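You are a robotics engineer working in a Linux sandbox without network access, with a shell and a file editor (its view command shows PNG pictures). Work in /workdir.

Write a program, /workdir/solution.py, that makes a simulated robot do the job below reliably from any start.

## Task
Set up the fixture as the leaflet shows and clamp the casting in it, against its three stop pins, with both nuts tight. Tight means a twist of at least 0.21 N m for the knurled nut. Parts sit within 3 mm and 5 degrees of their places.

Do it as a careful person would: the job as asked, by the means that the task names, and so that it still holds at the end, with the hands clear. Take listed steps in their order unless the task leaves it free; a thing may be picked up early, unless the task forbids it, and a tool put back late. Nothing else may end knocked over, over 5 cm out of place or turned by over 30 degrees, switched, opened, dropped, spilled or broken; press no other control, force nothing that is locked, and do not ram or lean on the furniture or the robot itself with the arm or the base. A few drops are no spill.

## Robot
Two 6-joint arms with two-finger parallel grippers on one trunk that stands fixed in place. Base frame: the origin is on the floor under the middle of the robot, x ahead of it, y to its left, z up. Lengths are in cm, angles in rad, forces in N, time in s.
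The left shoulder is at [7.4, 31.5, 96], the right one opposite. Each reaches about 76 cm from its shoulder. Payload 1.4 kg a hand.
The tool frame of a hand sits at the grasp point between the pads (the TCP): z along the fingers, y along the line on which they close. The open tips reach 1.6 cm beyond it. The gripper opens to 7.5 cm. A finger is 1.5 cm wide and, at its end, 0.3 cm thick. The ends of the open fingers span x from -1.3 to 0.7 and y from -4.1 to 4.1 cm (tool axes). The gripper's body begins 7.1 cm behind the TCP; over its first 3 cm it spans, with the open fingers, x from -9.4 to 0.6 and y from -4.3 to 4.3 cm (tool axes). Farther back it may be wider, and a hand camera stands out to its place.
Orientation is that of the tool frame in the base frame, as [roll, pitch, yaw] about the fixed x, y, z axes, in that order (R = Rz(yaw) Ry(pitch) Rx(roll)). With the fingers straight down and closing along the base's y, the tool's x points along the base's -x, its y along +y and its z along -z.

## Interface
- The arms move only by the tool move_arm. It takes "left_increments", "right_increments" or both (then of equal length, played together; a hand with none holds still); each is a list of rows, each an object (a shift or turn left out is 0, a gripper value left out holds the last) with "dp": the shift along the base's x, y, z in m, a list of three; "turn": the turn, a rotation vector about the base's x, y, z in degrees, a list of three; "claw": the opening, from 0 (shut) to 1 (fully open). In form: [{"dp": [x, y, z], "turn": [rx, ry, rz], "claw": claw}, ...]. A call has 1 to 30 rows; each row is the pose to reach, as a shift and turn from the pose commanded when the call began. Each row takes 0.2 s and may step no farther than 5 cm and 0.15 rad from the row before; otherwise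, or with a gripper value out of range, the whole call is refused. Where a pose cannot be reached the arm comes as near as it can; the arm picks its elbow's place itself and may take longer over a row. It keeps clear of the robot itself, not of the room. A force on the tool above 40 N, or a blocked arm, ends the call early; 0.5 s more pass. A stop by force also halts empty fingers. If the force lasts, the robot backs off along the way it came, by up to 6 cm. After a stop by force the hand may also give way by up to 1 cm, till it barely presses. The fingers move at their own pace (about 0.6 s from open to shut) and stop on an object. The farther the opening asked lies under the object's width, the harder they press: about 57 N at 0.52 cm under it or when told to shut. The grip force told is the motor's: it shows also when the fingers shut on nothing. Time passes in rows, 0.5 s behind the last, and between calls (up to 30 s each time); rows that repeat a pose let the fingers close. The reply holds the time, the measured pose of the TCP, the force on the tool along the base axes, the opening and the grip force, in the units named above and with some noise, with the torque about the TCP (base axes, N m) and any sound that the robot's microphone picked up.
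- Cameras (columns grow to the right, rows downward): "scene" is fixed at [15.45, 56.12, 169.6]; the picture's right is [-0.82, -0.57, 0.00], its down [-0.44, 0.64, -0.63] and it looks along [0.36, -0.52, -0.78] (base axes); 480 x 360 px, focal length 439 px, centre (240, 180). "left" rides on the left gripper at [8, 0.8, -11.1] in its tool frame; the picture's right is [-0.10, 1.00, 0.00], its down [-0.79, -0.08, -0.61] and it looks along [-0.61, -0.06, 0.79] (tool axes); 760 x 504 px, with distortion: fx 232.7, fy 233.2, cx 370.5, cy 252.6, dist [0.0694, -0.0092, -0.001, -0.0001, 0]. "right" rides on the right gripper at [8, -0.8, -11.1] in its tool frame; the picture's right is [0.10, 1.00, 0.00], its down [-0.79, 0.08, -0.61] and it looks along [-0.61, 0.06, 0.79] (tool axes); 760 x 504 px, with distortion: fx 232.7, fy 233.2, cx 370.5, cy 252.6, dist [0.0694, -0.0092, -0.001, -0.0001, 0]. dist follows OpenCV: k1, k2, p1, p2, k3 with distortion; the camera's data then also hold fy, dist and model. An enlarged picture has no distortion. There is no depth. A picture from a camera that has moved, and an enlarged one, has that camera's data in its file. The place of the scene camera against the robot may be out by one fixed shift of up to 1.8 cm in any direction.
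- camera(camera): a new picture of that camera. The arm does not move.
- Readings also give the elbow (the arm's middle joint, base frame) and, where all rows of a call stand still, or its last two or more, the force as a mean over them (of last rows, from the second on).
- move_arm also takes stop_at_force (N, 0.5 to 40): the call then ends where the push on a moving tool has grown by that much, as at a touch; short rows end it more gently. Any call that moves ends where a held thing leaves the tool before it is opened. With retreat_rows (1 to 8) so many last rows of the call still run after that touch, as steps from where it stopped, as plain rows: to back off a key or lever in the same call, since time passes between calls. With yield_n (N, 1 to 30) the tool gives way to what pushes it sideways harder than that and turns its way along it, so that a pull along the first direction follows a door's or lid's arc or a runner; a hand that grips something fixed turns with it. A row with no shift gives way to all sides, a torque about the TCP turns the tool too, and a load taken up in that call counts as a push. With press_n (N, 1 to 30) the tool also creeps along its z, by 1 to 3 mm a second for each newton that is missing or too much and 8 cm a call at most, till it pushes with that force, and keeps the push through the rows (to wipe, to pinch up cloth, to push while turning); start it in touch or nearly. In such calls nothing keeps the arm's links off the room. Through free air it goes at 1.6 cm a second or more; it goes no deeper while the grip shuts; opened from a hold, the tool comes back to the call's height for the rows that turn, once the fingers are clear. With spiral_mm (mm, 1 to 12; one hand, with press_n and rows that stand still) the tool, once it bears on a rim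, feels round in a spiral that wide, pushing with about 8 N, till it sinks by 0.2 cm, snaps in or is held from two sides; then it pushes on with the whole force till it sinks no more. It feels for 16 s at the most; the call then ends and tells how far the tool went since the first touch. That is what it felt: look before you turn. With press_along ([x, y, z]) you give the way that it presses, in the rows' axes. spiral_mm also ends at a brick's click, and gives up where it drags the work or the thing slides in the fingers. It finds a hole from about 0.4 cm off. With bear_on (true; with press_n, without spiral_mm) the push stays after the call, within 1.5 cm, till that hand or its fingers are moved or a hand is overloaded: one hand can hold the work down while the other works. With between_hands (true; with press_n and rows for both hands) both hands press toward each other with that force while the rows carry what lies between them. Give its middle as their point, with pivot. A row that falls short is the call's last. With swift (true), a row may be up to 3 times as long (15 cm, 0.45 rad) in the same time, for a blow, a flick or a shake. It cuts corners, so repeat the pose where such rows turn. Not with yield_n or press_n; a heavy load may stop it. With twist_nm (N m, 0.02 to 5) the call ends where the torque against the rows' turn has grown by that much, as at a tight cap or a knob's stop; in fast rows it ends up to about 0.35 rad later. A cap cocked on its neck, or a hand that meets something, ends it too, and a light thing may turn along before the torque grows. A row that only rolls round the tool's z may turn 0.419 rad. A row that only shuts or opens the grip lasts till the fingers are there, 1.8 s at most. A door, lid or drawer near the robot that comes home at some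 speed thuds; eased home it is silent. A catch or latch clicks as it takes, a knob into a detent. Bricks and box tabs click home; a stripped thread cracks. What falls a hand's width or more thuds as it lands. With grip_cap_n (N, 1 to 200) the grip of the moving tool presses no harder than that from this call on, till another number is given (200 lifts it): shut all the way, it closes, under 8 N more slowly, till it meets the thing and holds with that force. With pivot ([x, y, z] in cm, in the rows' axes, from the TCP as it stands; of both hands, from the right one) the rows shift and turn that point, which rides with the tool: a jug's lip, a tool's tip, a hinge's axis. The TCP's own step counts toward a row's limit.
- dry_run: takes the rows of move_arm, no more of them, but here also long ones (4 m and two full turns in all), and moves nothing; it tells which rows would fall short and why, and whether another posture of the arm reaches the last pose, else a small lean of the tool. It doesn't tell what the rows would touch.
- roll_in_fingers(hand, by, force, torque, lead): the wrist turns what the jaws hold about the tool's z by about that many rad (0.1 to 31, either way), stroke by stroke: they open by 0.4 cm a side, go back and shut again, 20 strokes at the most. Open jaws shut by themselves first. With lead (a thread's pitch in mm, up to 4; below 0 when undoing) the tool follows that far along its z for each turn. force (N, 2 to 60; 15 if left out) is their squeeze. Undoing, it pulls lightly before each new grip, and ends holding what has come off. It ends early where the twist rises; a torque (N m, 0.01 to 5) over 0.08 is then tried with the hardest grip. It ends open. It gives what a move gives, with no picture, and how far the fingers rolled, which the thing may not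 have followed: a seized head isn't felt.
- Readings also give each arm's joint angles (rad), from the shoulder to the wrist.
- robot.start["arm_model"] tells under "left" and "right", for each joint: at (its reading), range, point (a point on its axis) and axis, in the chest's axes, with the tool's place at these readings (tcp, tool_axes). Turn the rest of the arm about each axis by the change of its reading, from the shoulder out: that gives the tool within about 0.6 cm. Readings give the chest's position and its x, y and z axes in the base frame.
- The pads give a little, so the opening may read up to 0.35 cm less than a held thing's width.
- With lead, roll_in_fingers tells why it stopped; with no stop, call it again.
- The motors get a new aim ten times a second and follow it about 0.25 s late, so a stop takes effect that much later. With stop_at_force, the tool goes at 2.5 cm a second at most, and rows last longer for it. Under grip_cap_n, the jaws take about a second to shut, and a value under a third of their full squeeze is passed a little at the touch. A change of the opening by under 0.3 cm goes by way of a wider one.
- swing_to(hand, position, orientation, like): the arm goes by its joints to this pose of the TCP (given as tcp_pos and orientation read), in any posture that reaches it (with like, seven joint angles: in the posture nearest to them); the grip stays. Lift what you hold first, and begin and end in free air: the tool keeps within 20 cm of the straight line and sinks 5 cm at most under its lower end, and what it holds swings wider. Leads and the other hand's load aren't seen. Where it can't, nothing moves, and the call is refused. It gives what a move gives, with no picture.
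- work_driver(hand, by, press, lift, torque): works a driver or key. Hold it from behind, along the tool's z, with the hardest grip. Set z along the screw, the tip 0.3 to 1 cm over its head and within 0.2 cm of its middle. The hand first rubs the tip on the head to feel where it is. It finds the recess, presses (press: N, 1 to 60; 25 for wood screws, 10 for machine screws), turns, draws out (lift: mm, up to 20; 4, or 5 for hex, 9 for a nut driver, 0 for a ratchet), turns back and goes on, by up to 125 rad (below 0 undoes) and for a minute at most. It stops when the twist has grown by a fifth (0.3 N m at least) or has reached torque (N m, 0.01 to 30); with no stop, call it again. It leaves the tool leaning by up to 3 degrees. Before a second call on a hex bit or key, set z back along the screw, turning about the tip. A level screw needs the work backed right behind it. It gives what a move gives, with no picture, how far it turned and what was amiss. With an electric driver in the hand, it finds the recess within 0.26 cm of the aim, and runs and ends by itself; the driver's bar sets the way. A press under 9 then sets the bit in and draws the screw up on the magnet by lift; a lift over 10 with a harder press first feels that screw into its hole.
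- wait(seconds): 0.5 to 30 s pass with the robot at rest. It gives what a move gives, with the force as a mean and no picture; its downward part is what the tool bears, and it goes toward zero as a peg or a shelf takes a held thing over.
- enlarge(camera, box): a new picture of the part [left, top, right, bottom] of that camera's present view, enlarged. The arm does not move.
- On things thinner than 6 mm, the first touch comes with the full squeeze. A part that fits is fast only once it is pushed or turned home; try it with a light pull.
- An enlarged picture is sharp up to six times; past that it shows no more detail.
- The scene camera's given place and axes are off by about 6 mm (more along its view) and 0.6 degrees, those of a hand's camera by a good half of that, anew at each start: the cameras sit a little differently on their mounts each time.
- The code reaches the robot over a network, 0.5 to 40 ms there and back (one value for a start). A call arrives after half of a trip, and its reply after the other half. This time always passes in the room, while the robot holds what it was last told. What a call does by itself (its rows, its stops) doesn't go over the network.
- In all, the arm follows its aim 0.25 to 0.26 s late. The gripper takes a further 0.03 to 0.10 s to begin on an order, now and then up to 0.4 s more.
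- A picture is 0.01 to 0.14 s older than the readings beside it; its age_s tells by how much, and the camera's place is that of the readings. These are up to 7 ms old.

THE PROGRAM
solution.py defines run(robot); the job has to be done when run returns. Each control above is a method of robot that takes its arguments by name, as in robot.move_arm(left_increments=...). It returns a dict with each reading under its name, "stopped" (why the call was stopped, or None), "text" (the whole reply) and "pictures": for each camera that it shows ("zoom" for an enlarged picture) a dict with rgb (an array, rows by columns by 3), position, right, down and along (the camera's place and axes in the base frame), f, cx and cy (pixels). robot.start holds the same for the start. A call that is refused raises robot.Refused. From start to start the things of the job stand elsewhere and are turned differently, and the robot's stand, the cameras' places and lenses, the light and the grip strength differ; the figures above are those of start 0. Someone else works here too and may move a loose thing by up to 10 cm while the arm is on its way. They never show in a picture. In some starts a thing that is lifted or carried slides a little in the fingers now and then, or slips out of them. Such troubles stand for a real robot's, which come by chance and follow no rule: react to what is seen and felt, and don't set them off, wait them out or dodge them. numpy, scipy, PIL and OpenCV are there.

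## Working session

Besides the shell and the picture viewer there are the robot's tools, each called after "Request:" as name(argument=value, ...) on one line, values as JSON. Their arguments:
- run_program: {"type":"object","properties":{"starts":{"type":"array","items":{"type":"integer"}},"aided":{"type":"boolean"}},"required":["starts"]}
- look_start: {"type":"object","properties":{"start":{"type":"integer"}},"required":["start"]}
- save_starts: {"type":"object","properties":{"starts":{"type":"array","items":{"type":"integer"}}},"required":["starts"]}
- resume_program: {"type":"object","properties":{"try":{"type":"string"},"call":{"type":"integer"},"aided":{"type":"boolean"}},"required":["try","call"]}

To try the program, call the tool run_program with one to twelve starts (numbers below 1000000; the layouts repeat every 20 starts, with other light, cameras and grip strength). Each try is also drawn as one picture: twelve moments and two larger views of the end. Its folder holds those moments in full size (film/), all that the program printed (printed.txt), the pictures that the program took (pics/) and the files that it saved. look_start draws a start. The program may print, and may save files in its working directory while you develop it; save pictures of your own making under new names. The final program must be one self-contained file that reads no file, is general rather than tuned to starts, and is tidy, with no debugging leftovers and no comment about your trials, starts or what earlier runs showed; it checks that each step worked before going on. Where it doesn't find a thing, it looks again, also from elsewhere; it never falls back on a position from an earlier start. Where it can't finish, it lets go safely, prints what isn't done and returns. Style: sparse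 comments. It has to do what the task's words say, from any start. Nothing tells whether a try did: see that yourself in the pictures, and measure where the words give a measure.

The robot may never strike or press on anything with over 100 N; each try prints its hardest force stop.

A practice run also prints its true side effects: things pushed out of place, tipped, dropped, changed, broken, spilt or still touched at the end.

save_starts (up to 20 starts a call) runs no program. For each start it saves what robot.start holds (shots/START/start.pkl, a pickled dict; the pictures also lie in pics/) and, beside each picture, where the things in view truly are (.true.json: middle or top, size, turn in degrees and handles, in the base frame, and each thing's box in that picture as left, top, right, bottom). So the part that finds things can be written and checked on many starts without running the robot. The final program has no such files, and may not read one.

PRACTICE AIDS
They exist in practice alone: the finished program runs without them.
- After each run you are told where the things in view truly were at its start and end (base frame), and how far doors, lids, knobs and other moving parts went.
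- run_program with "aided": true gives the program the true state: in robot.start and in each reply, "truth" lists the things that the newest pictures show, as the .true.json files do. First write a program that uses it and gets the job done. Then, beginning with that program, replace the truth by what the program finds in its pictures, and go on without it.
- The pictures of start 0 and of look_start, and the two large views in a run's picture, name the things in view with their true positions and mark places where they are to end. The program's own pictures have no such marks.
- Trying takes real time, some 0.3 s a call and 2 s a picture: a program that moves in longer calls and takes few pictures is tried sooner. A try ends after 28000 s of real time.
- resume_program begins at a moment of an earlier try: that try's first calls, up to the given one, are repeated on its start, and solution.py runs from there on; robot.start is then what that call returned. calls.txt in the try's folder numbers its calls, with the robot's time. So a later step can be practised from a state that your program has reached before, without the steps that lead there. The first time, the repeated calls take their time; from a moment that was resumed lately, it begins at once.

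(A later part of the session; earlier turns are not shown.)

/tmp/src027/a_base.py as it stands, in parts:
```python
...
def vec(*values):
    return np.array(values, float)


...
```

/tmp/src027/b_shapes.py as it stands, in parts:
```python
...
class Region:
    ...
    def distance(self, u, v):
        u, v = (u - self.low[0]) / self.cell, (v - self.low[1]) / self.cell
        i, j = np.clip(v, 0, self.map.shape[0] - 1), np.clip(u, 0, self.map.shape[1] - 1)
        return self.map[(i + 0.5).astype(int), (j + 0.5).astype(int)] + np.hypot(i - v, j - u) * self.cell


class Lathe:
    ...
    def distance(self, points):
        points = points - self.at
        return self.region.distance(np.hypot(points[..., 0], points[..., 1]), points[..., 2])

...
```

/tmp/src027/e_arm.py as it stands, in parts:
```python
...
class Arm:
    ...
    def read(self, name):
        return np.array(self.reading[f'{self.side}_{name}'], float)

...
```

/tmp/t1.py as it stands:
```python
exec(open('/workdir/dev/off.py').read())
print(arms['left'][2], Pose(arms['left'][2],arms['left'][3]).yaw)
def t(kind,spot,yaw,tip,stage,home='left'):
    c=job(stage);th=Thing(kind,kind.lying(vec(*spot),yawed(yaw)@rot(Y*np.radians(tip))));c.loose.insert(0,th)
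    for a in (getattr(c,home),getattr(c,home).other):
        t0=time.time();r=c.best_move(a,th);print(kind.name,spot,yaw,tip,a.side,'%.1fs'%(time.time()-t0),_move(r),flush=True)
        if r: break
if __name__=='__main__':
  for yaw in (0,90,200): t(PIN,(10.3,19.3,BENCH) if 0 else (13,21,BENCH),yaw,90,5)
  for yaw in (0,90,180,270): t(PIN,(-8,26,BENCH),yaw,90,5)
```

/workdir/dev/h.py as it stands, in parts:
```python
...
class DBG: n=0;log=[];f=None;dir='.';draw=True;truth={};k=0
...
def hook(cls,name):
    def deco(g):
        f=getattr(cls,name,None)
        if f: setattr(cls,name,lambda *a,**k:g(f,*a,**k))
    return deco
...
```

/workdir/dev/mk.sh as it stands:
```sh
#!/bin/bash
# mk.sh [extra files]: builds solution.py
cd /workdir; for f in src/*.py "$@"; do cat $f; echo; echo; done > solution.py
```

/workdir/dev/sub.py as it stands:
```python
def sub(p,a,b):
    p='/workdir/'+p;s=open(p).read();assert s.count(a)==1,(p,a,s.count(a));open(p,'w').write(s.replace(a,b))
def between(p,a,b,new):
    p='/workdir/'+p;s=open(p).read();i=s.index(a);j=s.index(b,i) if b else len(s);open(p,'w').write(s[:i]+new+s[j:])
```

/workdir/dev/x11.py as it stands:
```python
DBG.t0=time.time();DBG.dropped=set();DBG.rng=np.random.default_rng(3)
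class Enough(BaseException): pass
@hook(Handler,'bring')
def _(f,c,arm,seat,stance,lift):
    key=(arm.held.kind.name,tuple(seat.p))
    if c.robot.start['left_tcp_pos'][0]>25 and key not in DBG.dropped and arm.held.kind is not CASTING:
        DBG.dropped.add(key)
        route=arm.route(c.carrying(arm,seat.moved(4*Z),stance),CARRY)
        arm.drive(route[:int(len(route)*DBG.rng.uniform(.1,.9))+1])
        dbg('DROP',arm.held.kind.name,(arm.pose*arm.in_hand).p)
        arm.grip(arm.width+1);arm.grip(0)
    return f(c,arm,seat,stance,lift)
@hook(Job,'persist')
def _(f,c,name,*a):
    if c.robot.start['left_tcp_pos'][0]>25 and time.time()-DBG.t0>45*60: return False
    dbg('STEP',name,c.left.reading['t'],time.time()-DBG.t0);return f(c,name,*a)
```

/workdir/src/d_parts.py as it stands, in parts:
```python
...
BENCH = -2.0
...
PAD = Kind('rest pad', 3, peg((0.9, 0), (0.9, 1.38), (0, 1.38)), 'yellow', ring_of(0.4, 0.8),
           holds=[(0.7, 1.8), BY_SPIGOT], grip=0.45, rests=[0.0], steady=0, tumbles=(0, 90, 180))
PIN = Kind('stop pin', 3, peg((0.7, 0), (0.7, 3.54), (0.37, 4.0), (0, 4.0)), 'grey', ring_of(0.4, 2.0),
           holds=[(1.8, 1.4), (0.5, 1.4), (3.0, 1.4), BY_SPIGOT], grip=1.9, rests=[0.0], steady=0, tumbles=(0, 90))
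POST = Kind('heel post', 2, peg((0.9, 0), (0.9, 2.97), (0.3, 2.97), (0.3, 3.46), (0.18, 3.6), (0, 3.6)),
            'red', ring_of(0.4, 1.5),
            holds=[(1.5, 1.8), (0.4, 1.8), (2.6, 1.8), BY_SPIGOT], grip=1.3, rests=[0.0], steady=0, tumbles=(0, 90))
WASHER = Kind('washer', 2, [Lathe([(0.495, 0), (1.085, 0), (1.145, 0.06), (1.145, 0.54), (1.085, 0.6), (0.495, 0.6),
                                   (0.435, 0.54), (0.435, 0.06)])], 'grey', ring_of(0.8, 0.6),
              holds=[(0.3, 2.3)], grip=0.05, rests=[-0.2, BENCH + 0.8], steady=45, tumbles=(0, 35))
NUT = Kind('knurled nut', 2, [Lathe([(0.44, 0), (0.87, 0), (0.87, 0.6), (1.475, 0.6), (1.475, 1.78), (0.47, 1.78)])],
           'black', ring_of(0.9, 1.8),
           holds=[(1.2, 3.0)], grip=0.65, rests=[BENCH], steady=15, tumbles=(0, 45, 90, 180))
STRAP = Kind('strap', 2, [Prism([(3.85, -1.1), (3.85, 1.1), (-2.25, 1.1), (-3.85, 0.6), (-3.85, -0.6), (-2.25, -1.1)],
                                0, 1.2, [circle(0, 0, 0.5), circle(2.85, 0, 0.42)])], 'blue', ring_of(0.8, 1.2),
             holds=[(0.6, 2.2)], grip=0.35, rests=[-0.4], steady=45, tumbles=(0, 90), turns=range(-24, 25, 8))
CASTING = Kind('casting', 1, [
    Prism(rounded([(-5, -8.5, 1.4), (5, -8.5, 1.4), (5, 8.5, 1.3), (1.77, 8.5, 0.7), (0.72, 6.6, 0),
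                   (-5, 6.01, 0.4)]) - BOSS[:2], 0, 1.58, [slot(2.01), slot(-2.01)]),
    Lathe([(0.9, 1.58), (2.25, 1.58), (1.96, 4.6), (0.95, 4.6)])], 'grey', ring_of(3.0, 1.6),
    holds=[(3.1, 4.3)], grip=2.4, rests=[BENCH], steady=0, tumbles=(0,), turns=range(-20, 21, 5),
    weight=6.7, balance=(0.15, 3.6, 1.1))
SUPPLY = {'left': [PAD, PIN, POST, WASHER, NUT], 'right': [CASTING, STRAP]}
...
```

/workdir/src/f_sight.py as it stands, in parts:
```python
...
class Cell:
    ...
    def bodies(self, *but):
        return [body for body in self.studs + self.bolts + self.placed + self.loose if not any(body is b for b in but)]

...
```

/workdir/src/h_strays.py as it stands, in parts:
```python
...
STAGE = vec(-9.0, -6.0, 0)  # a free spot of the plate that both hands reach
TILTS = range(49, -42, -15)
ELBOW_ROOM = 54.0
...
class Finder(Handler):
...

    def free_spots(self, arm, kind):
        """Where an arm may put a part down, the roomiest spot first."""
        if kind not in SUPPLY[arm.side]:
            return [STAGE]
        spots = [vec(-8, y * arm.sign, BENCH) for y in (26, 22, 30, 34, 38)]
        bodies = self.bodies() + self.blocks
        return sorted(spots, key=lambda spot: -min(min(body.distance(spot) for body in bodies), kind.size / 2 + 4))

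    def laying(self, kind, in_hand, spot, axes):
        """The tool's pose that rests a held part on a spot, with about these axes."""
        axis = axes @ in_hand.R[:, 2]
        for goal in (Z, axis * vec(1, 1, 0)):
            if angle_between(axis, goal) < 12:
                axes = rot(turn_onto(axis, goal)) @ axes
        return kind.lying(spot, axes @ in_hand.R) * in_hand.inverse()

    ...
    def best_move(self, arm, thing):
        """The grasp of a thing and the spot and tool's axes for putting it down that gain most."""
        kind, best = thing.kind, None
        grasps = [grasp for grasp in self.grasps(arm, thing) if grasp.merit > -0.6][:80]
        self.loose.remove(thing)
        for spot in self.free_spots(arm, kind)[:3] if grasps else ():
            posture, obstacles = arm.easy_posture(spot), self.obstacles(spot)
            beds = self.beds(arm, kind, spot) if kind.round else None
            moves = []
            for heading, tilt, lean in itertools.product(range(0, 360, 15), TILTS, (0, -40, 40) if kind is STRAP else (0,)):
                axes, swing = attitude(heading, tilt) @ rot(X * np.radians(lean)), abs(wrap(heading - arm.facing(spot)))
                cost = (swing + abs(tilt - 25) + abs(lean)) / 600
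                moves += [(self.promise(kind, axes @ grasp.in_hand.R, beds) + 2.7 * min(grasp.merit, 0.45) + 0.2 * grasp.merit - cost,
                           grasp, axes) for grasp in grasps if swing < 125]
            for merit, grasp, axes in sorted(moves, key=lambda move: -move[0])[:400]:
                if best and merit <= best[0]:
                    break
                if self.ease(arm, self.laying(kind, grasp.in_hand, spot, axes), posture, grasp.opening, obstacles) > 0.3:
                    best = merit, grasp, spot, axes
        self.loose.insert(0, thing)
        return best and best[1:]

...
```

```bash
cd /workdir; python3 - <<'E'
exec(open('dev/sub.py').read())
between('src/h_strays.py',"    def free_spots(","    def laying(",'''    def free_spots(self, arm, kind):
        """Where an arm may put a part down, the roomiest spot first."""
        if kind not in SUPPLY[arm.side]:
            return [STAGE]

        def room(spot):
            around = self.bodies() + (self.blocks if spot[2] < 0 else [])
            return min(min(body.distance(spot + 0.5 * Z) for body in around) - kind.size / 2, 4)

        spots = sorted((vec(x, y * arm.sign, z) for x, y, z in SHELVES if z < 0 or kind.round), key=room, reverse=True)
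        return spots[:1] + [spot for spot in spots[1:] if room(spot) > 0.3]

''')
sub('src/h_strays.py',"self.free_spots(arm, kind)[:3] if grasps","self.free_spots(arm, kind) if grasps")
sub('src/h_strays.py',"TILTS = range","SHELVES = [(-8, 26, BENCH), (-8, 22, BENCH), (-8, 30, BENCH), (-8, 34, BENCH), (-8, 18, BENCH), (-8, 38, BENCH),\n           (-11.5, 22, BENCH), (-11.5, 32, BENCH), (-7, 8.5, 0)]\nTILTS = range")
E
python3 /tmp/t2.py a > /tmp/a.txt 2>&1 & python3 /tmp/t2.py b > /tmp/b.txt 2>&1; wait; cat /tmp/a.txt; head -7 /tmp/b.txt
```

```text
[-51.23  -3.13 -75.70] 4.070741470425994
rest pad (4, 24, 0) 40 90 left 6.2s grasp 0.50 h-50 t34 l0 o4.8 at-0.0 len1 -> [-8.00 30.00 -2.00] h15 t19 l0 => lean 90 dir 105 yaw -165
rest pad (-3, 8, 0) 150 90 left 8.0s grasp 0.60 h-30 t49 l0 o3.8 at0.7 len0 -> [-11.50  32.00  -2.00] h75 t-41 l0 => lean 0 dir -105 yaw -105
rest pad (-3, 8, 0) 0 180 left 10.5s grasp 0.44 h75 t-41 l0 o3.8 at0.7 len0 -> [-11.50  32.00  -2.00] h90 t49 l0 => lean 90 dir 90 yaw -180
rest pad (-8, 26, -2.0) 0 180 left 12.7s grasp 0.37 h90 t-41 l0 o2.8 at0.7 len0 -> [-11.50  32.00  -2.00] h90 t49 l0 => lean 90 dir 90 yaw -180
heel post (3, 8, 0) 10 90 left 5.3s grasp 0.50 h10 t34 l0 o3.8 at0.4 len0 -> [-8.00 30.00 -2.00] h105 t34 l0 => lean 90 dir 105 yaw -75
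heel post (5, 26, 0) 100 90 left 6.5s grasp 0.60 h-80 t49 l0 o3.8 at1.5 len0 -> [-8.00 34.00 -2.00] h-60 t-41 l0 => lean 0 dir 120 yaw 120
stop pin (5, 14.2, -2.0) 0 90 left 5.2s grasp 0.14 h-90 t34 l0 o7.4 at1.3 len1 -> [-8.00 30.00 -2.00] h0 t19 l0 => lean 90 dir 90 yaw -180
stop pin (5, 14.9, -2.0) 90 17 left 7.7s grasp 0.55 h-90 t34 l0 o3.4 at1.8 len0 -> [-8.00 38.00 -2.00] h15 t19 l0 => lean 2 dir -165 yaw -165
stop pin (16.2, 31.7, -2.0) 90 90 left 3.0s grasp 0.02 h-15 t49 l0 o7.4 at1.3 len1 -> [-8.00 30.00 -2.00] h0 t19 l0 => lean 90 dir 90 yaw 180
stop pin (20, 25, -2.0) 0 90 left 3.9s grasp -0.46 h0 t49 l0 o3.4 at3.0 len0 -> [-8.00 30.00 -2.00] h90 t49 l0 => lean 90 dir 90 yaw -90
[-51.23  -3.13 -75.70] 4.070741470425994
knurled nut (-6, 9, 0) 0 180 left 7.9s grasp 0.43 h90 t-41 l0 o5.0 at1.2 len0 -> [-11.50  32.00  -2.00] h90 t49 l0 => lean 90 dir 90 yaw -180
knurled nut (-8, 34, -2.0) 0 180 left 7.5s grasp 0.60 h135 t-41 l0 o5.0 at1.2 len0 -> [-11.50  32.00  -2.00] h90 t49 l0 => lean 90 dir 90 yaw 180
knurled nut (-8, 34, -2.0) 30 90 left 9.3s grasp 0.50 h-60 t-11 l0 o3.8 at0.9 len1 -> [-11.50  32.00  -2.00] h15 t19 l0 => lean 90 dir 105 yaw 15
washer (5, 41, -1.2) 30 35 left 4.9s grasp -0.21 h30 t34 l0 o4.3 at0.3 len0 -> [-8.00 38.00 -2.00] h15 t49 l0 => lean 20 dir 15 yaw 15
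washer (-14.9, 36.3, -2.0) 30 0 left 9.1s grasp 0.60 h75 t19 l0 o4.3 at0.3 len0 -> [-8.00 38.00 -2.00] h15 t19 l0 => lean 0 dir -165 yaw -30
strap (-4, -18, -2.0) 70 0 right 7.1s grasp 0.60 h70 t19 l0 o4.2 at0.6 len0 -> [ -8.00 -30.00  -2.00] h0 t19 l0 => lean 0 dir -90 yaw -0
```

```bash
cd /workdir; python3 - <<'E'
exec(open('dev/sub.py').read())
sub('dev/x11.py',"if c.robot.start['left_tcp_pos'][0]>25 and key not in DBG.dropped and arm.held.kind is not CASTING:","if arm.held.kind in ((PAD,PIN,POST) if c.robot.start['left_tcp_pos'][0]>25 else (STRAP,WASHER,NUT)) and key not in DBG.dropped:")
sub('dev/x11.py',"if c.robot.start['left_tcp_pos'][0]>25 and time.time()-DBG.t0>45*60: return False","if c.robot.start['left_tcp_pos'][0]>25 and name=='casting': return False")
E
cat >> dev/x11.py <<'E'
@hook(Finder,'review')
def _(f,c,*a):
    if len(c.misses)>7: raise Enough
    return f(c,*a)
E
dev/mk.sh dev/h.py dev/x11.py; rm -rf /tmp/src028; cp -r src /tmp/src028; timeout 250 python3 dev/replay.py runs/027_start9 | tail; grep survey /tmp/rp/dbg.txt; tail -3 /tmp/rp/dbg.txt
```

```text
replay ends at 275 move_arm
012  survey 3.97 casting [  5.07 -29.60  -2.18] lean2 yaw-4; strap [  5.76 -40.94  -0.43] lean0 yaw-0; strap [  5.14 -44.73  -0.44] lean0 yaw0
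020  survey 4.07 casting [  5.07 -29.60  -2.18] lean2 yaw-4; strap [  5.76 -40.94  -0.43] lean0 yaw-0; strap [  5.14 -44.73  -0.44] lean0 yaw0; knurled nut [-7.15 19.96 -1.99] lean0 yaw0; knurled nut [-8.82 31.52 -1.97] lean0 yaw0; washer [-2.44 39.44 -0.20] lean0 yaw-0; stop pin [ 1.31 18.26 -0.01] lean0 yaw-0; rest pad [ 1.30 22.77 -0.00] lean0 yaw-0; heel post [ 1.37 27.28 -0.02] lean0 yaw-0; rest pad [ 1.32 31.80 -0.00] lean0 yaw-0; washer [ 3.67 39.47 -0.20] lean0 yaw-0; stop pin [ 6.83 18.25 -0.01] lean0 yaw-0; heel post [ 6.86 22.76 -0.01] lean0 yaw0; rest pad [ 6.79 27.28 -0.01] lean0 yaw-0; stop pin [ 6.84 31.79 -0.02] lean0 yaw-0
273   grip 0 2.2 51.1 [-0.01 -0.06  0.02 -0.16  0.03 -0.11]
274   go [ 0.40 -0.40  0.84 -1.13 -1.08 -0.08] F [-1.30  0.30 -2.50]
275 DROP strap [ 6.52  3.63  7.62]
```

Request:
run_program(starts=[12,4])

```text
start 12: the program crashed; ended at 2794 s after 864 calls; force stops 0; side effects: none; picture: runs/028_start12/film.png
truly, at the start (base frame, cm): rest pad middle [53.3, 31.7, 76.0], turned -90.0 degrees; rest pad middle [53.3, 22.7, 76.0], turned -90.0 degrees; rest pad middle [58.7, 27.2, 76.0], turned -90.0 degrees; stop pin middle [58.7, 31.7, 77.3], turned -90.0 degrees; stop pin middle [58.8, 18.3, 77.3], turned -90.0 degrees; stop pin middle [53.3, 18.3, 77.3], turned -90.0 degrees; heel post middle [53.3, 27.2, 77.1], turned -90.0 degrees; heel post middle [58.7, 22.8, 77.1], turned -90.0 degrees; master casting middle [51.9, -24.6, 76.3], turned -95.0 degrees; strap clamp middle [55.6, -38.8, 76.2], turned -74.0 degrees; thick washer middle [53.4, 39.5, 76.1], turned -90.0 degrees; strap clamp middle [55.0, -43.9, 76.2], turned -92.0 degrees; thick washer middle [58.6, 39.5, 76.1], turned -90.0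 degrees; knurled nut middle [39.1, 24.4, 74.9], turned -79.0 degrees; knurled nut middle [44.8, 24.3, 74.9], turned -68.0 degrees
truly, at the end (base frame, cm): rest pad middle [52.0, -6.0, 76.0], turned -130.0 degrees; rest pad middle [55.9, 3.5, 76.0], turned -91.0 degrees; rest pad middle [48.1, 3.5, 76.0], turned -104.0 degrees; stop pin middle [50.0, -9.3, 77.3], turned -137.0 degrees; stop pin middle [57.9, 7.2, 77.3], turned -121.0 degrees; stop pin middle [57.8, -5.5, 77.3], turned -126.0 degrees; heel post middle [61.8, 3.5, 77.1], turned -100.0 degrees; heel post middle [42.2, 3.5, 77.1], turned -88.0 degrees; master casting middle [52.2, -0.1, 79.7], turned -90.0 degrees; strap clamp middle [58.9, 3.5, 79.6], turned -92.0 degrees; thick washer middle [52.3, 6.1, 79.3], turned -156.0 degrees; strap clamp middle [45.0, 3.5, 79.6], turned 90.0 degrees; thick washer middle [58.9, 3.5, 80.5], turned -128.0 degrees; knurled nut middle [39.1, 24.4, 74.9], turned -79.0 degrees; knurled nut middle [44.8, 24.3, 74.9], turned -68.0 degrees; leaflet middle [78.7, -2.8, 87.3], turned -86.0 degrees
far strap: the strap has slipped in the fingers.
near strap: the strap has slipped in the fingers.
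far washer: the washer has slipped in the fingers.
near washer: the washer has slipped in the fingers.
near washer: the washer lies where no hand can take it.
Traceback (most recent call last):
  File "solution.py", line 2082, in run
    try: _run(Logged(robot))
         ~~~~^^^^^^^^^^^^^^^
  File "solution.py", line 1943, in run
    while steps and job.persist(*steps[0]):
                    ~~~~~~~~~~~^^^^^^^^^^^
  File "solution.py", line 1985, in <lambda>
    if f: setattr(cls,name,lambda *a,**k:g(f,*a,**k))
                                         ~^^^^^^^^^^
  File "solution.py", line 2113, in _
    dbg('STEP',name,c.left.reading['t'],time.time()-DBG.t0);return f(c,name,*a)
                                                                   ~^^^^^^^^^^^
  File "solution.py", line 1931, in persist
    step(*arguments)
    ~~~~^^^^^^^^^^^^
  File "solution.py", line 1762, in set_part
    stance = self.fetch(self.left, kind, seat)
  File "solution.py", line 1716, in fetch
    self.rearrange(arm, thing)
    ~~~~~~~~~~~~~~^^^^^^^^^^^^
  File "solution.py", line 1689, in rearrange
    self.review(arm, thing)
    ~~~~~~~~~~~^^^^^^^^^^^^
  File "solution.py", line 1985, in <lambda>
    if f: setattr(cls,name,lambda *a,**k:g(f,*a,**k))
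                                         ~^^^^^^^^^^
  File "solution.py", line 2116, in _
    if len(c.misses)>7: raise Enough
                        ^^^^^^^^^^^^
<run_path>.Enough

start 4: the program crashed; ended at 2322 s after 806 calls; force stops 0; side effects: none; picture: runs/028_start4/film.png
truly, at the start (base frame, cm): rest pad middle [53.3, 31.7, 76.0], turned -90.0 degrees; rest pad middle [53.3, 22.7, 76.0], turned -90.0 degrees; rest pad middle [58.7, 27.2, 76.0], turned -90.0 degrees; stop pin middle [58.7, 31.7, 77.3], turned -90.0 degrees; stop pin middle [58.8, 18.3, 77.3], turned -90.0 degrees; stop pin middle [53.3, 18.3, 77.3], turned -90.0 degrees; heel post middle [53.3, 27.2, 77.1], turned -90.0 degrees; heel post middle [58.7, 22.8, 77.1], turned -90.0 degrees; master casting middle [49.8, -25.1, 76.3], turned -87.0 degrees; strap clamp middle [56.8, -38.1, 76.2], turned -85.0 degrees; thick washer middle [53.4, 39.5, 76.1], turned -90.0 degrees; strap clamp middle [56.4, -42.9, 76.2], turned -91.0 degrees; thick washer middle [58.6, 39.5, 76.1], turned -90.0 degrees; knurled nut middle [41.1, 28.8, 74.9], turned -95.0 degrees; knurled nut middle [41.6, 16.9, 74.9], turned -125.0 degrees
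truly, at the end (base frame, cm): rest pad middle [52.0, -6.0, 76.0], turned -116.0 degrees; rest pad middle [55.9, 3.5, 76.0], turned -96.0 degrees; rest pad middle [48.1, 3.5, 76.0], turned 65.0 degrees; stop pin middle [58.7, 31.7, 77.3], turned -90.0 degrees; stop pin middle [61.7, 16.0, 74.7], turned -12.0 degrees; stop pin middle [57.8, -5.5, 77.3], turned -168.0 degrees; heel post middle [53.2, 27.2, 77.1], turned -90.0 degrees; heel post middle [58.7, 22.8, 77.1], turned -90.0 degrees; master casting middle [49.8, -25.1, 76.3], turned -87.0 degrees; strap clamp middle [56.8, -38.1, 76.2], turned -85.0 degrees; thick washer middle [53.4, 39.5, 76.1], turned -90.0 degrees; strap clamp middle [56.4, -42.9, 76.2], turned -91.0 degrees; thick washer middle [58.6, 39.5, 76.1], turned -90.0 degrees; knurled nut middle [41.2, 28.4, 74.9], turned -100.0 degrees; knurled nut middle [41.6, 16.9, 74.9], turned -125.0 degrees; leaflet middle [80.0, -3.6, 87.3], turned -84.0 degrees
rest pad 1: the rest pad has slipped in the fingers.
rest pad 2: the rest pad has slipped in the fingers.
rest pad 3: the rest pad has slipped in the fingers.
stop pin 1: the stop pin has slipped in the fingers.
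stop pin 2: the stop pin has slipped in the fingers.
stop pin 2: the stop pin lies where no hand can take it.
Traceback (most recent call last):
  File "solution.py", line 2082, in run
    try: _run(Logged(robot))
         ~~~~^^^^^^^^^^^^^^^
  File "solution.py", line 1943, in run
    while steps and job.persist(*steps[0]):
                    ~~~~~~~~~~~^^^^^^^^^^^
  File "solution.py", line 1985, in <lambda>
    if f: setattr(cls,name,lambda *a,**k:g(f,*a,**k))
                                         ~^^^^^^^^^^
  File "solution.py", line 2113, in _
    dbg('STEP',name,c.left.reading['t'],time.time()-DBG.t0);return f(c,name,*a)
                                                                   ~^^^^^^^^^^^
  File "solution.py", line 1931, in persist
    step(*arguments)
    ~~~~^^^^^^^^^^^^
  File "solution.py", line 1762, in set_part
    stance = self.fetch(self.left, kind, seat)
  File "solution.py", line 1716, in fetch
    self.rearrange(arm, thing)
    ~~~~~~~~~~~~~~^^^^^^^^^^^^
  File "solution.py", line 1689, in rearrange
    self.review(arm, thing)
    ~~~~~~~~~~~^^^^^^^^^^^^
  File "solution.py", line 1985, in <lambda>
    if f: setattr(cls,name,lambda *a,**k:g(f,*a,**k))
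                                         ~^^^^^^^^^^
  File "solution.py", line 2116, in _
    if len(c.misses)>7: raise Enough
                        ^^^^^^^^^^^^
<run_path>.Enough
```

```bash
cd /workdir; grep -E 'STEP|HUNT|EXAMINE|MOVE|STOP|DROP|again|grip 0|INSPECT|PLAN' runs/028_start4/dbg.txt | cut -c1-190 | head -190
```

```text
000 STEP finding the plate and the parts 0.0 0.23
020 STEP rest pad 1 30.5 59.25
020 PLAN rest pad [ 1.28 22.76 -0.00] [ 3.90  3.50  0.00] h-9 t32 o3.8 m0.80 h-13 t32 o3.8 m0.75 3.95
022  again rest pad True 0.74* 0.28 0.22 [ 0.25 -0.03 -0.30 -0.10  0.10 -0.00]
024  again rest pad True 0.67* [-0.14 -0.03  0.10  0.08  0.65 -0.00]
026   grip 0 1.64 57.6 [ 0.00  0.00  0.00  0.02 -0.01 -0.05]
028 DROP rest pad [  0.63  22.88   8.23]
033 HUNT rest pad
042 EXAMINE rest pad [  0.47  22.92   1.28] True rest pad [  0.41  22.90   1.19] lean4 yaw0
042 PLAN rest pad [  0.41  22.90   1.19] [ 3.90  3.50  0.00] h-9 t32 o3.8 m0.80 h-13 t32 o3.8 m0.75 2.08
044  again rest pad True 0.72* 0.24 [ 0.37  0.00  0.09 -0.53 -1.01  0.01]
046  again rest pad True 0.76* [ 0.06 -0.08 -0.00 -0.50 -0.69  0.02]
049   grip 0 1.64 58.0 [ 0.05 -0.01  0.02 -0.02 -0.15  0.00]
069 INSPECT rest pad 0.81* 0.41 0.33 [-0.02  0.02 -0.02 -0.10 -0.10 -0.00]
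069 STEP rest pad 2 119.5 200.79
069 PLAN rest pad [  1.27  31.77   0.01] [ 0.00 -6.00  0.00] h2 t29 o3.8 m0.80 h-38 t29 o3.8 m0.69 1.62
071  again rest pad True 0.83* 0.39 0.19 [ 0.18  0.24 -0.31  0.25 -0.90 -0.00]
073  again rest pad True 0.57* [ 0.08  0.09 -0.02 -0.15  0.15 -0.00]
075   grip 0 1.66 57.7 [-0.00  0.02 -0.01  0.08  0.01  0.03]
077 DROP rest pad [  3.18  26.11  11.07]
082 HUNT rest pad
091 EXAMINE rest pad [  4.73  25.72   0.83] True rest pad [  4.75  25.71   1.00] lean92 yaw111
091 MOVE left rest pad [  4.75  25.71   1.00] lean92 yaw111 6.29 grasp 0.09 h21 t34 l0 o3.8 at0.7 len0 -> [-11.50  32.00  -2.00] h75 t34 l0 => lean 92 dir 75 yaw 165
093  again rest pad True 0.71* 0.38 0.45 [ 0.00  0.05 -0.05  0.23 -0.55  0.59]
095  again rest pad True 0.74* 0.27 0.24 [ 0.04 -0.00 -0.04  0.33 -0.84 -0.01]
099   grip 0 1.64 57.8 [ 0.01 -0.03  0.00 -0.09 -0.00 -0.06]
112 EXAMINE rest pad [-11.57  31.93  -1.09] True rest pad [-11.82  31.87  -0.98] lean90 yaw165
112 MOVE left rest pad [-11.82  31.87  -0.98] lean90 yaw165 8.17 grasp 0.60 h75 t-41 l0 o3.8 at0.7 len0 -> [-8.00 30.00 -2.00] h0 t49 l0 => lean 0 dir 180 yaw 90
114  again rest pad True 0.75* 0.29 0.32 0.21 0.32 [-0.11 -0.01  0.08 -1.09  0.29 -0.18]
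116  again rest pad True 0.73* 0.28 0.29 [ 0.06  0.20 -0.07  0.64 -0.17  0.37]
132   grip 0 1.64 57.7 [-0.02  0.02  0.02 -0.07 -0.00 -0.03]
145 EXAMINE rest pad [-7.64 30.03 -0.44] True rest pad [-7.55 29.87 -1.07] lean1 yaw0
145 PLAN rest pad [-7.55 29.87 -1.07] [ 0.00 -6.00  0.00] h-1 t29 o3.8 m0.80 h-38 t29 o3.8 m0.71 2.55
147  again rest pad True 0.78* [-0.07  0.01  0.44 -0.52  0.36  0.01]
149  again rest pad True 0.81* [ 0.02  0.01  0.08 -0.05 -0.31 -0.00]
152   grip 0 1.64 57.6 [ 0.16 -0.02  0.23 -0.12 -0.43  0.20]
169 INSPECT rest pad 0.79* 0.46 0.20 [-0.01  0.01 -0.03 -0.27 -0.30 -0.00]
169 STEP rest pad 3 301.1 489.75
169 PLAN rest pad [  6.72  27.27   0.00] [-3.90  3.50  0.00] h-3 t17 o3.8 m0.77 h-17 t17 o3.8 m0.37 5.67
171  again rest pad True 0.92* 0.28 0.26 [ 0.09  0.33 -0.26  0.48  0.00 -0.00]
173  again rest pad True 0.80* [-0.00 -0.02  0.00 -0.19 -0.67 -0.01]
177   grip 0 1.65 57.8 [-0.07  0.07 -0.15  0.23  0.23  0.07]
179 DROP rest pad [-4.17  3.22 10.56]
184 HUNT rest pad
193 EXAMINE rest pad [-3.05  5.01  0.98] True rest pad [-3.20  5.03  1.04] lean90 yaw153
193 MOVE left rest pad [-3.20  5.03  1.04] lean90 yaw153 11.99 grasp 0.60 h-117 t34 l0 o3.8 at0.7 len0 -> [-11.50  32.00  -2.00] h-60 t34 l0 => lean 90 dir 120 yaw -150
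195  again rest pad True 0.77* 0.31 0.25 0.21 [-0.34 -0.40 -0.27  1.30 -0.66 -0.26]
197  again rest pad True 0.80* [ 0.07  0.18  0.04 -0.37  0.18  0.25]
201   grip 0 1.66 57.8 [-0.05  0.09 -0.02  0.30  0.15  0.08]
216 EXAMINE rest pad [-11.35  31.92  -1.32] True rest pad [-12.26  31.89  -1.09] lean91 yaw-151
216 MOVE left rest pad [-12.26  31.89  -1.09] lean91 yaw-151 14.3 grasp 0.60 h119 t-41 l0 o3.8 at0.7 len0 -> [-8.00 30.00 -2.00] h0 t49 l0 => lean 1 dir -0 yaw 90
218  again rest pad True 0.64* 0.29 0.27 0.38 0.25 [-0.01  0.19 -0.20  1.06  0.61  0.44]
220  again rest pad True 0.72* 0.22 0.28 [-0.04  0.05  0.15 -0.14 -0.08 -0.02]
236   grip 0 0.04 39.8 [ 0.50  0.31 -0.05  0.97 -1.48  0.22]
240 EXAMINE rest pad [-12.31  32.12  -1.14] False 
240 HUNT rest pad
252 EXAMINE rest pad [-2.00 29.13 -1.16] True rest pad [-2.08 29.14 -1.08] lean89 yaw174
252 MOVE left rest pad [-2.08 29.14 -1.08] lean89 yaw174 12.08 grasp 0.33 h-6 t49 l0 o4.8 at-0.0 len1 -> [-8.00 30.00 -2.00] h0 t19 l0 => lean 90 dir 90 yaw 180
254  again rest pad True 0.74* 0.48 0.62 0.59 0.43 0.63 0.76 0.67 0.19 [ 0.10 -0.18  0.08 -1.57  0.20 -3.75]
256  again rest pad True 0.69* 0.53 0.48 [-0.03  0.11  0.03  0.23 -0.09 -2.67]
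263   grip 0 2.73 58.2 [ 0.06  0.10 -0.00  0.05 -0.28 -0.17]
275 EXAMINE rest pad [-8.01 29.99 -1.13] True rest pad [-7.83 30.04 -0.97] lean90 yaw-176
275 MOVE left rest pad [-7.83 30.04 -0.97] lean90 yaw-176 14.6 grasp 0.49 h94 t-41 l0 o2.8 at0.7 len0 -> [-8.00 30.00 -2.00] h0 t49 l0 => lean 0 dir 0 yaw 90
278  again rest pad True 0.70* 0.29 0.36 0.42 0.36 0.30 0.26 [-0.10  0.09 -0.06 -0.29 -0.02  0.36]
280  again rest pad True 0.70* 0.25 0.25 [ 0.01  0.05 -0.01  0.46  0.04  0.06]
296   grip 0 1.65 58.3 [ 0.02  0.05  0.03 -0.19 -0.05  0.17]
310 EXAMINE rest pad [-7.54 29.95 -0.47] True rest pad [-7.57 29.94 -0.77] lean1 yaw0
310 PLAN rest pad [-7.57 29.94 -0.77] [-3.90  3.50  0.00] h-1 t11 o3.8 m0.80 h-17 t11 o3.8 m0.75 0.62
312  again rest pad True 0.63* [ 0.03 -0.08  0.27  0.06 -0.44 -0.00]
314  again rest pad True 0.66* [-0.13  0.06  0.18  0.17  0.43 -0.00]
318   grip 0 1.64 58.6 [ 0.00  0.00  0.01  0.01 -0.01  0.00]
333 INSPECT rest pad 0.82 0.83* 0.28 [-0.04 -0.01 -0.04  0.27 -0.48  0.00]
333 STEP stop pin 1 659.2 1073.3
333 PLAN stop pin [ 1.28 18.25 -0.01] [ 5.79 -5.50  0.00] h-14 t41 o3.4 m0.80 h-49 t41 o3.4 m0.75 2.56
335  again stop pin True 0.89* 0.60 0.53 [ 0.07  0.04 -0.09  0.41  0.61  0.00]
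337  again stop pin True 0.78* [-0.07 -0.00  0.06 -0.12 -0.02  0.00]
339   grip 0 1.27 58.1 [ 0.03  0.02  0.01 -0.11 -0.00 -0.07]
341 DROP stop pin [  6.01   4.02  10.17]
345 HUNT stop pin
354 EXAMINE stop pin [ 6.46  1.64  0.82] True stop pin [ 5.92  2.92  0.76] lean89 yaw11
354 MOVE left stop pin [ 5.92  2.92  0.76] lean89 yaw11 5.0 grasp -0.25 h11 t49 l0 o7.4 at1.3 len1 -> [-8.00 38.00 -2.00] h15 t19 l0 => lean 90 dir -75 yaw 15
356  again stop pin True 0.67 0.47 0.58 0.86* 0.35 [-0.10 -0.05 -0.03  0.19  0.04  0.24]
358  again stop pin True 0.85* [ 0.22  0.04 -0.06 -0.25 -0.07 -1.97]
362   grip 0 5.3 58.2 [ 0.04  0.28  0.08  0.75 -0.65  0.21]
377 EXAMINE stop pin [-8.21 37.94 -1.20] True stop pin [-8.27 39.21 -1.16] lean91 yaw17
377 MOVE left stop pin [-8.27 39.21 -1.16] lean91 yaw17 8.44 grasp 0.34 h92 t49 l0 o3.4 at1.8 len0 -> [-11.50  22.00  -2.00] h60 t-41 l0 => lean 1 dir -120 yaw -30
379  again stop pin True 0.86* 0.27 0.24 [-0.12  0.05 -0.01 -0.67 -0.20 -0.41]
381  again stop pin True 0.87* [-0.01  0.06 -0.02  0.16  0.05  0.27]
387   grip 0 1.26 58.1 [-0.01  0.00 -0.01  0.00 -0.06  0.11]
399 EXAMINE stop pin [-11.38  22.03   0.51] True stop pin [-11.67  21.48  -1.19] lean92 yaw-24
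399 MOVE left stop pin [-11.67  21.48  -1.19] lean92 yaw-24 10.5 grasp 0.41 h-114 t19 l0 o3.4 at0.5 len0 -> [-7.00  8.50  0.00] h75 t19 l0 => lean 92 dir 75 yaw 165
401  again stop pin True 0.81* 0.34 0.31 [-0.14 -0.19 -0.02 -1.46  0.68 -1.12]
403  again stop pin True 0.81* [ 0.05  0.16 -0.04 -0.04  0.02  0.22]
406   grip 0 1.26 58.3 [ 0.05 -0.01 -0.02 -0.04 -0.15  0.00]
419 EXAMINE stop pin [-7.14  8.63  0.65] True stop pin [-7.67  7.38  0.83] lean91 yaw166
419 MOVE left stop pin [-7.67  7.38  0.83] lean91 yaw166 7.2 grasp 0.51 h76 t-41 l0 o3.4 at1.8 len0 -> [-7.00  8.50  0.00] h-30 t49 l0 => lean 1 dir -30 yaw 60
421  again stop pin True 0.77* 0.38 0.33 0.48 0.31 0.34 0.37 [-0.17 -0.02 -0.15  0.18 -0.04  0.18]
423  again stop pin True 0.84* [ 0.10  0.12 -0.08 -1.47  0.37 -0.08]
439   grip 0 1.23 58.3 [ 0.81 -0.17 -0.08 -0.66 -2.31 -0.21]
454 EXAMINE stop pin [-6.52  8.29  2.72] True stop pin [-6.33  8.25  1.61] lean1 yaw-0
454 PLAN stop pin [-6.33  8.25  1.61] [ 5.79 -5.50  0.00] h-29 t41 o3.4 m0.80 h-49 t41 o3.4 m0.75 3.23
456  again stop pin True 0.83* 0.49 0.47 [-0.03 -0.04 -0.10 -0.59  0.24 -0.00]
458  again stop pin True 0.82* [ 0.07 -0.09 -0.06 -0.76 -0.98  0.00]
460   grip 0 1.25 57.9 [ 0.03 -0.15  0.05 -0.40 -0.09 -0.27]
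475 INSPECT stop pin 0.88* 0.62 0.60 [ 0.02 -0.03  0.02 -0.53 -0.14 -0.00]
475 STEP stop pin 2 969.9 1555.79
475 PLAN stop pin [ 6.78 18.25 -0.01] [ 5.79  7.20  0.00] h-13 t29 o3.4 m0.80 h-39 t29 o3.4 m0.75 2.01
477  again stop pin True 0.76* 0.55 0.26 [ 0.09  0.06 -0.12  0.35  0.62  0.00]
479  again stop pin True 0.78* [-0.01  0.06  0.04 -0.25  0.10  0.00]
482   grip 0 1.25 58.3 [ 0.13  0.00  0.36  0.01 -0.42  0.05]
484 DROP stop pin [  6.70  18.40   7.19]
489 HUNT stop pin
504 EXAMINE stop pin [ 9.30 29.77 -1.34] True stop pin [ 9.12 31.21 -1.27] lean90 yaw0
504 MOVE left stop pin [ 9.12 31.21 -1.27] lean90 yaw0 4.85 grasp -0.29 h0 t34 l0 o7.4 at1.3 len1 -> [-8.00 38.00 -2.00] h15 t19 l0 => lean 90 dir -75 yaw 15
506  again stop pin True 0.99* [ 0.01 -0.21  0.01 -0.13 -0.00  0.11]
508  again stop pin False 0.00 [ 0.00  0.00  0.00  0.00  0.00  0.00]
517 EXAMINE stop pin [ 9.13 29.70 -1.27] False 
517 HUNT stop pin
526 EXAMINE stop pin [ 9.44 24.20 -1.33] False 
535 EXAMINE stop pin [ 12.83 -11.92   0.63] True stop pin [ 14.79 -15.21  -1.43] lean89 yaw-178
535 MOVE left stop pin [ 14.79 -15.21  -1.43] lean89 yaw-178 4.73 None
535 MOVE right stop pin [ 14.79 -15.21  -1.43] lean89 yaw-178 2.87 grasp -0.07 h2 t49 l0 o7.4 at1.3 len1 -> [-9.00 -6.00  0.00] h45 t19 l0 => lean 90 dir 135 yaw -135
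538  again stop pin True 0.54 0.16 0.60 0.64* 0.37 0.42 0.64 0.49 0.42 [-0.69 -1.01  0.49 -0.53  0.01 -1.72]
540  again stop pin False 0.41 [ 0.00  0.00  0.00  0.00  0.00  0.00]
549 EXAMINE stop pin [ 14.10 -14.91  -0.93] True stop pin [ 14.93 -11.41  -1.65] lean89 yaw-0
549 MOVE left stop pin [ 14.93 -11.41  -1.65] lean89 yaw-0 5.15 None
549 MOVE right stop pin [ 14.93 -11.41  -1.65] lean89 yaw-0 3.66 grasp -0.48 h-15 t49 l0 o7.4 at1.3 len1 -> [-9.00 -6.00  0.00] h30 t19 l0 => lean 90 dir -60 yaw 30
551  again stop pin True 0.71 0.32 0.74* 0.44 0.25 0.48 0.59 0.27 0.71 [ 3.08 -2.00 -1.32  1.31 -0.00 -0.41]
553  again stop pin False 0.36 [ 0.00  0.00  0.00  0.00  0.00  0.00]
562 EXAMINE stop pin [ 17.99 -14.71  -2.98] True stop pin [ 19.45 -13.21  -1.02] lean74 yaw-16
562 MOVE left stop pin [ 19.45 -13.21  -1.02] lean74 yaw-16 3.77 None
562 MOVE right stop pin [ 19.45 -13.21  -1.02] lean74 yaw-16 2.41 None
564 HUNT stop pin
573 EXAMINE stop pin [18.82 15.38 -1.24] False 
576 EXAMINE stop pin [ 5.89 37.96 -1.34] False 
585 EXAMINE stop pin [-10.55  -3.89   0.81] True stop pin [-10.39  -5.47   0.78] lean86 yaw-178
585 MOVE left stop pin [-10.39  -5.47   0.78] lean86 yaw-178 10.88 grasp 0.43 h2 t34 l0 o7.4 at1.3 len1 -> [-7.00  8.50  0.00] h-15 t49 l0 => lean 90 dir 75 yaw 165
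587  again stop pin True 0.19 0.49* 0.20 0.32 0.17 [-1.25 -0.37 -0.09 -3.01 -0.10 -0.02]
589  again stop pin False 0.35 [ 0.00  0.00  0.00  0.00  0.00  0.00]
598 EXAMINE stop pin [-11.68  -4.53   0.72] True stop pin [-10.23  -0.97   0.41] lean89 yaw-0
598 MOVE left stop pin [-10.23  -0.97   0.41] lean89 yaw-0 10.22 grasp 0.11 h-90 t34 l0 o2.4 at1.8 len0 -> [-7.00  8.50  0.00] h75 t34 l0 => lean 89 dir 75 yaw 165
600  again stop pin True 0.55* 0.19 0.17 0.51 0.12 0.25 0.35 [ 0.09 -0.64  0.71 -0.26  0.00  0.26]
602  again stop pin False 0.29 [ 0.00  0.00  0.00  0.00  0.00  0.00]
611 EXAMINE stop pin [-10.15  -2.91   1.14] False 
611 HUNT stop pin
620 EXAMINE stop pin [ 9.17 24.31 -1.18] False 
629 EXAMINE stop pin [19.09 15.22 -1.33] False 
632 EXAMINE stop pin [ 1.64 37.93 -1.35] False 
647 EXAMINE stop pin [ 9.34 20.95 -1.28] False 
650 EXAMINE stop pin [-11.57  12.34   2.61] False 
653 EXAMINE stop pin [ 6.38 38.06 -1.36] False 
669 EXAMINE stop pin [-10.83  -6.09   1.53] False 
678 EXAMINE stop pin [  4.41 -36.33  -1.32] False 
681 EXAMINE stop pin [ 25.36 -24.88  -1.18] False 
691 EXAMINE stop pin [  4.29  15.59   0.57] False 
694 EXAMINE stop pin [ 7.00 12.16 -1.20] False 
697 EXAMINE stop pin [ 12.37  11.02   0.82] False 
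706 EXAMINE stop pin [-9.28 11.91 -1.18] False 
716 EXAMINE stop pin [-11.98 -12.34   2.72] False 
722 EXAMINE stop pin [ 8.47  5.89  0.70] True stop pin [ 12.36  10.31   0.55] lean72 yaw-23
722 MOVE left stop pin [ 12.36  10.31   0.55] lean72 yaw-23 3.71 grasp 0.19 h-23 t49 l0 o7.4 at1.3 len1 -> [-8.00 38.00 -2.00] h15 t19 l0 => lean 90 dir -75 yaw 15
725  again stop pin False 0.25 0.26 0.24 [ 0.00  0.00  0.00  0.00  0.00  0.00]
728 EXAMINE stop pin [ 11.88   9.17   0.95] False 
728 HUNT stop pin
737 EXAMINE stop pin [ 9.28 24.28 -1.28] False 
746 EXAMINE stop pin [ 9.30 19.92 -1.30] False 
755 EXAMINE stop pin [ 9.32 29.82 -1.32] False 
770 EXAMINE stop pin [-11.61  -4.76   0.76] False 
773 EXAMINE stop pin [-11.61  12.38   2.67] False 
776 EXAMINE stop pin [-0.46 39.54 -1.20] False 
792 EXAMINE stop pin [  6.06 -36.22  -1.28] False 
801 EXAMINE stop pin [-0.09 13.36  0.76] True stop pin [  4.70  15.36   0.77] lean77 yaw-70
801 MOVE left stop pin [  4.70  15.36   0.77] lean77 yaw-70 5.46 grasp 0.47 h19 t49 l0 o3.4 at3.0 len0 -> [-11.50  22.00  -2.00] h15 t-26 l0 => lean 2 dir -165 yaw -74
804  again stop pin True 0.73* 0.65 0.26 [ 1.64 -0.83 -0.22 -2.05  2.16 -5.09]
806  again stop pin False 0.24 [ 0.00  0.00  0.00  0.00  0.00  0.00]
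```

```bash
cd /workdir; sed -n '/^117/,/^136/p;/^221/,/^237/p;/^387/,/^396/p' runs/028_start4/dbg.txt | cut -c1-170; grep -h STOPPED runs/02[78]*/dbg.txt | sort | uniq -c | head
```

```text
117   nudge [ 0.21  0.04 -0.52] -> [ 0.12  0.02 -0.45] [-0.30 -0.30  0.00]
118   nudge [ 0.12  0.02 -0.45] -> [ 0.11  0.04 -0.46] [-0.20 -0.30 -0.00]
119   nudge [ 0.11  0.04 -0.46] -> [ 0.11  0.04 -0.46] [-0.20 -0.30 -0.00]
120   nudge [ 0.11  0.04 -0.46] -> [ 0.11  0.03 -0.46] [-0.20 -0.30 -0.00]
121   nudge [ 0.11  0.03 -0.46] -> [ 0.11  0.03 -0.45] [-0.30 -0.30 -0.00]
122   nudge [ 0.11  0.03 -0.45] -> [ 0.11  0.03 -0.45] [-0.30 -0.30 -0.00]
123   nudge [ 0.11  0.03 -0.45] -> [ 0.10  0.04 -0.45] [-0.30 -0.30 -0.10]
124   nudge [ 0.10  0.04 -0.45] -> [ 0.10  0.04 -0.45] [-0.20 -0.40 -0.10]
125   nudge [ 0.10  0.04 -0.45] -> [ 0.10  0.04 -0.45] [-0.20 -0.40 -0.10]
126   nudge [ 0.10  0.04 -0.45] -> [ 0.09  0.04 -0.48] [-0.10 -0.60 -0.10]
127   nudge [ 0.09  0.04 -0.48] -> [ 0.10  0.03 -0.47] [-0.10 -0.50 -0.00]
128   nudge [ 0.10  0.03 -0.47] -> [ 0.10  0.03 -0.47] [-0.10 -0.50 -0.00]
129   nudge [ 0.10  0.03 -0.47] -> [ 0.09  0.03 -0.47] [-0.10 -0.60 -0.00]
130   nudge [ 0.09  0.03 -0.47] -> [ 0.09  0.03 -0.47] [-0.10 -0.60 -0.00]
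131   go [ 0.11  0.05 -0.49  0.12 -0.76  0.08] F [-4.10 -2.00  9.10]
132   grip 0 1.64 57.7 [-0.02  0.02  0.02 -0.07 -0.00 -0.03]
133   go [-0.04  0.01  0.56 -0.10  0.30 -0.12] F [ 3.50  2.50 -1.10]
134   travel l [ 0.39 -0.04  0.66 -0.04 -0.99  0.16] elb 2.58 fr [ 0.27  0.67 -0.32 -0.64  0.18  0.14] [ 0.17  1.13  0.31  0.65  0.27  0.35]
135  reg l True 0.65 313 [-0.46  0.19  0.11  0.17  0.22 -0.01]
136  held True 0.78 0.75 0.84* 0.78 0.61 [-0.16 -0.03  0.31  0.44  0.18 -0.50] at [-8.58 30.19  0.33] 1.47 89.09
221   nudge [-0.00 -0.11 -0.52] -> [-0.00 -0.11 -0.50] [-0.20 -0.40  0.20]
222   nudge [-0.00 -0.11 -0.50] -> [-0.01 -0.10 -0.48] [-0.10 -0.40  0.20]
223   nudge [-0.01 -0.10 -0.48] -> [-0.03 -0.06 -0.54] [ 0.10 -0.20  0.20]
224   nudge [-0.03 -0.06 -0.54] -> [-0.05  0.02 -0.61] [ 0.40  0.00  0.30]
225   nudge [-0.05  0.02 -0.61] -> [-0.05  0.02 -0.61] [ 0.40  0.00  0.30]
226   nudge [-0.05  0.02 -0.61] -> [-0.05  0.02 -0.61] [ 0.40  0.00  0.30]
227   nudge [-0.05  0.02 -0.61] -> [-0.05  0.02 -0.60] [ 0.40  0.00  0.30]
228   nudge [-0.05  0.02 -0.60] -> [-0.05  0.02 -0.61] [ 0.40  0.00  0.30]
229   nudge [-0.05  0.02 -0.61] -> [-0.05  0.02 -0.60] [ 0.40  0.00  0.30]
230   nudge [-0.05  0.02 -0.60] -> [-0.05  0.02 -0.60] [ 0.40  0.00  0.30]
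231   nudge [-0.05  0.02 -0.60] -> [-0.05  0.02 -0.60] [ 0.40  0.00  0.30]
232   nudge [-0.05  0.02 -0.60] -> [-0.06  0.04 -0.60] [ 0.50  0.10  0.30]
233   nudge [-0.06  0.04 -0.60] -> [-0.06  0.04 -0.60] [ 0.50  0.10  0.30]
234   nudge [-0.06  0.04 -0.60] -> [-0.06  0.04 -0.60] [ 0.50  0.10  0.30]
235   go [-0.06 -0.02 -0.53  0.41 -0.19  0.13] F [-5.70  2.40 16.90]
236   grip 0 0.04 39.8 [ 0.50  0.31 -0.05  0.97 -1.48  0.22]
237   grip 3.8 3.69 0.2 [-1.36 -0.82  0.25 -2.57  4.35  0.46]
387   grip 0 1.26 58.1 [-0.01  0.00 -0.01  0.00 -0.06  0.11]
388   go [ 0.01 -0.11  0.03  0.02 -0.19 -0.00] F [ 1.70 -1.70 -2.50]
389   travel l [ 0.14  0.01  0.26 -0.39  0.06  0.37] elb 1.31 fr [-0.03 -0.11 -0.20  0.29 -0.10 -0.04] [ 0.24  0.79  0.55  0.43  0.34  0.28]
390  reg l True 0.62 355 [ 0.22 -0.11 -0.30  0.10 -0.63 -0.19]
391  held True 0.81 0.72 0.70 0.80 0.90* [ 0.46 -0.08  0.45  0.96 10.18  0.70] at [-11.73  21.11   0.41] 9.53 -30.53
392   go [ 0.04 -0.08  0.16 -0.26  0.09 -0.04] F [-0.10 -0.30 -0.10]
393   go [-0.11 -0.02  0.22 -0.22  0.13  0.18] F [-3.40 -1.00  0.90]
395   grip 2.86 2.87 0.1 [ 0.00 -0.00  0.00 -0.00 -0.00  0.00]
396   go [-0.07  0.01 -0.03 -0.00 -0.05  0.00] F [-1.10 -1.10 -1.50]
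```

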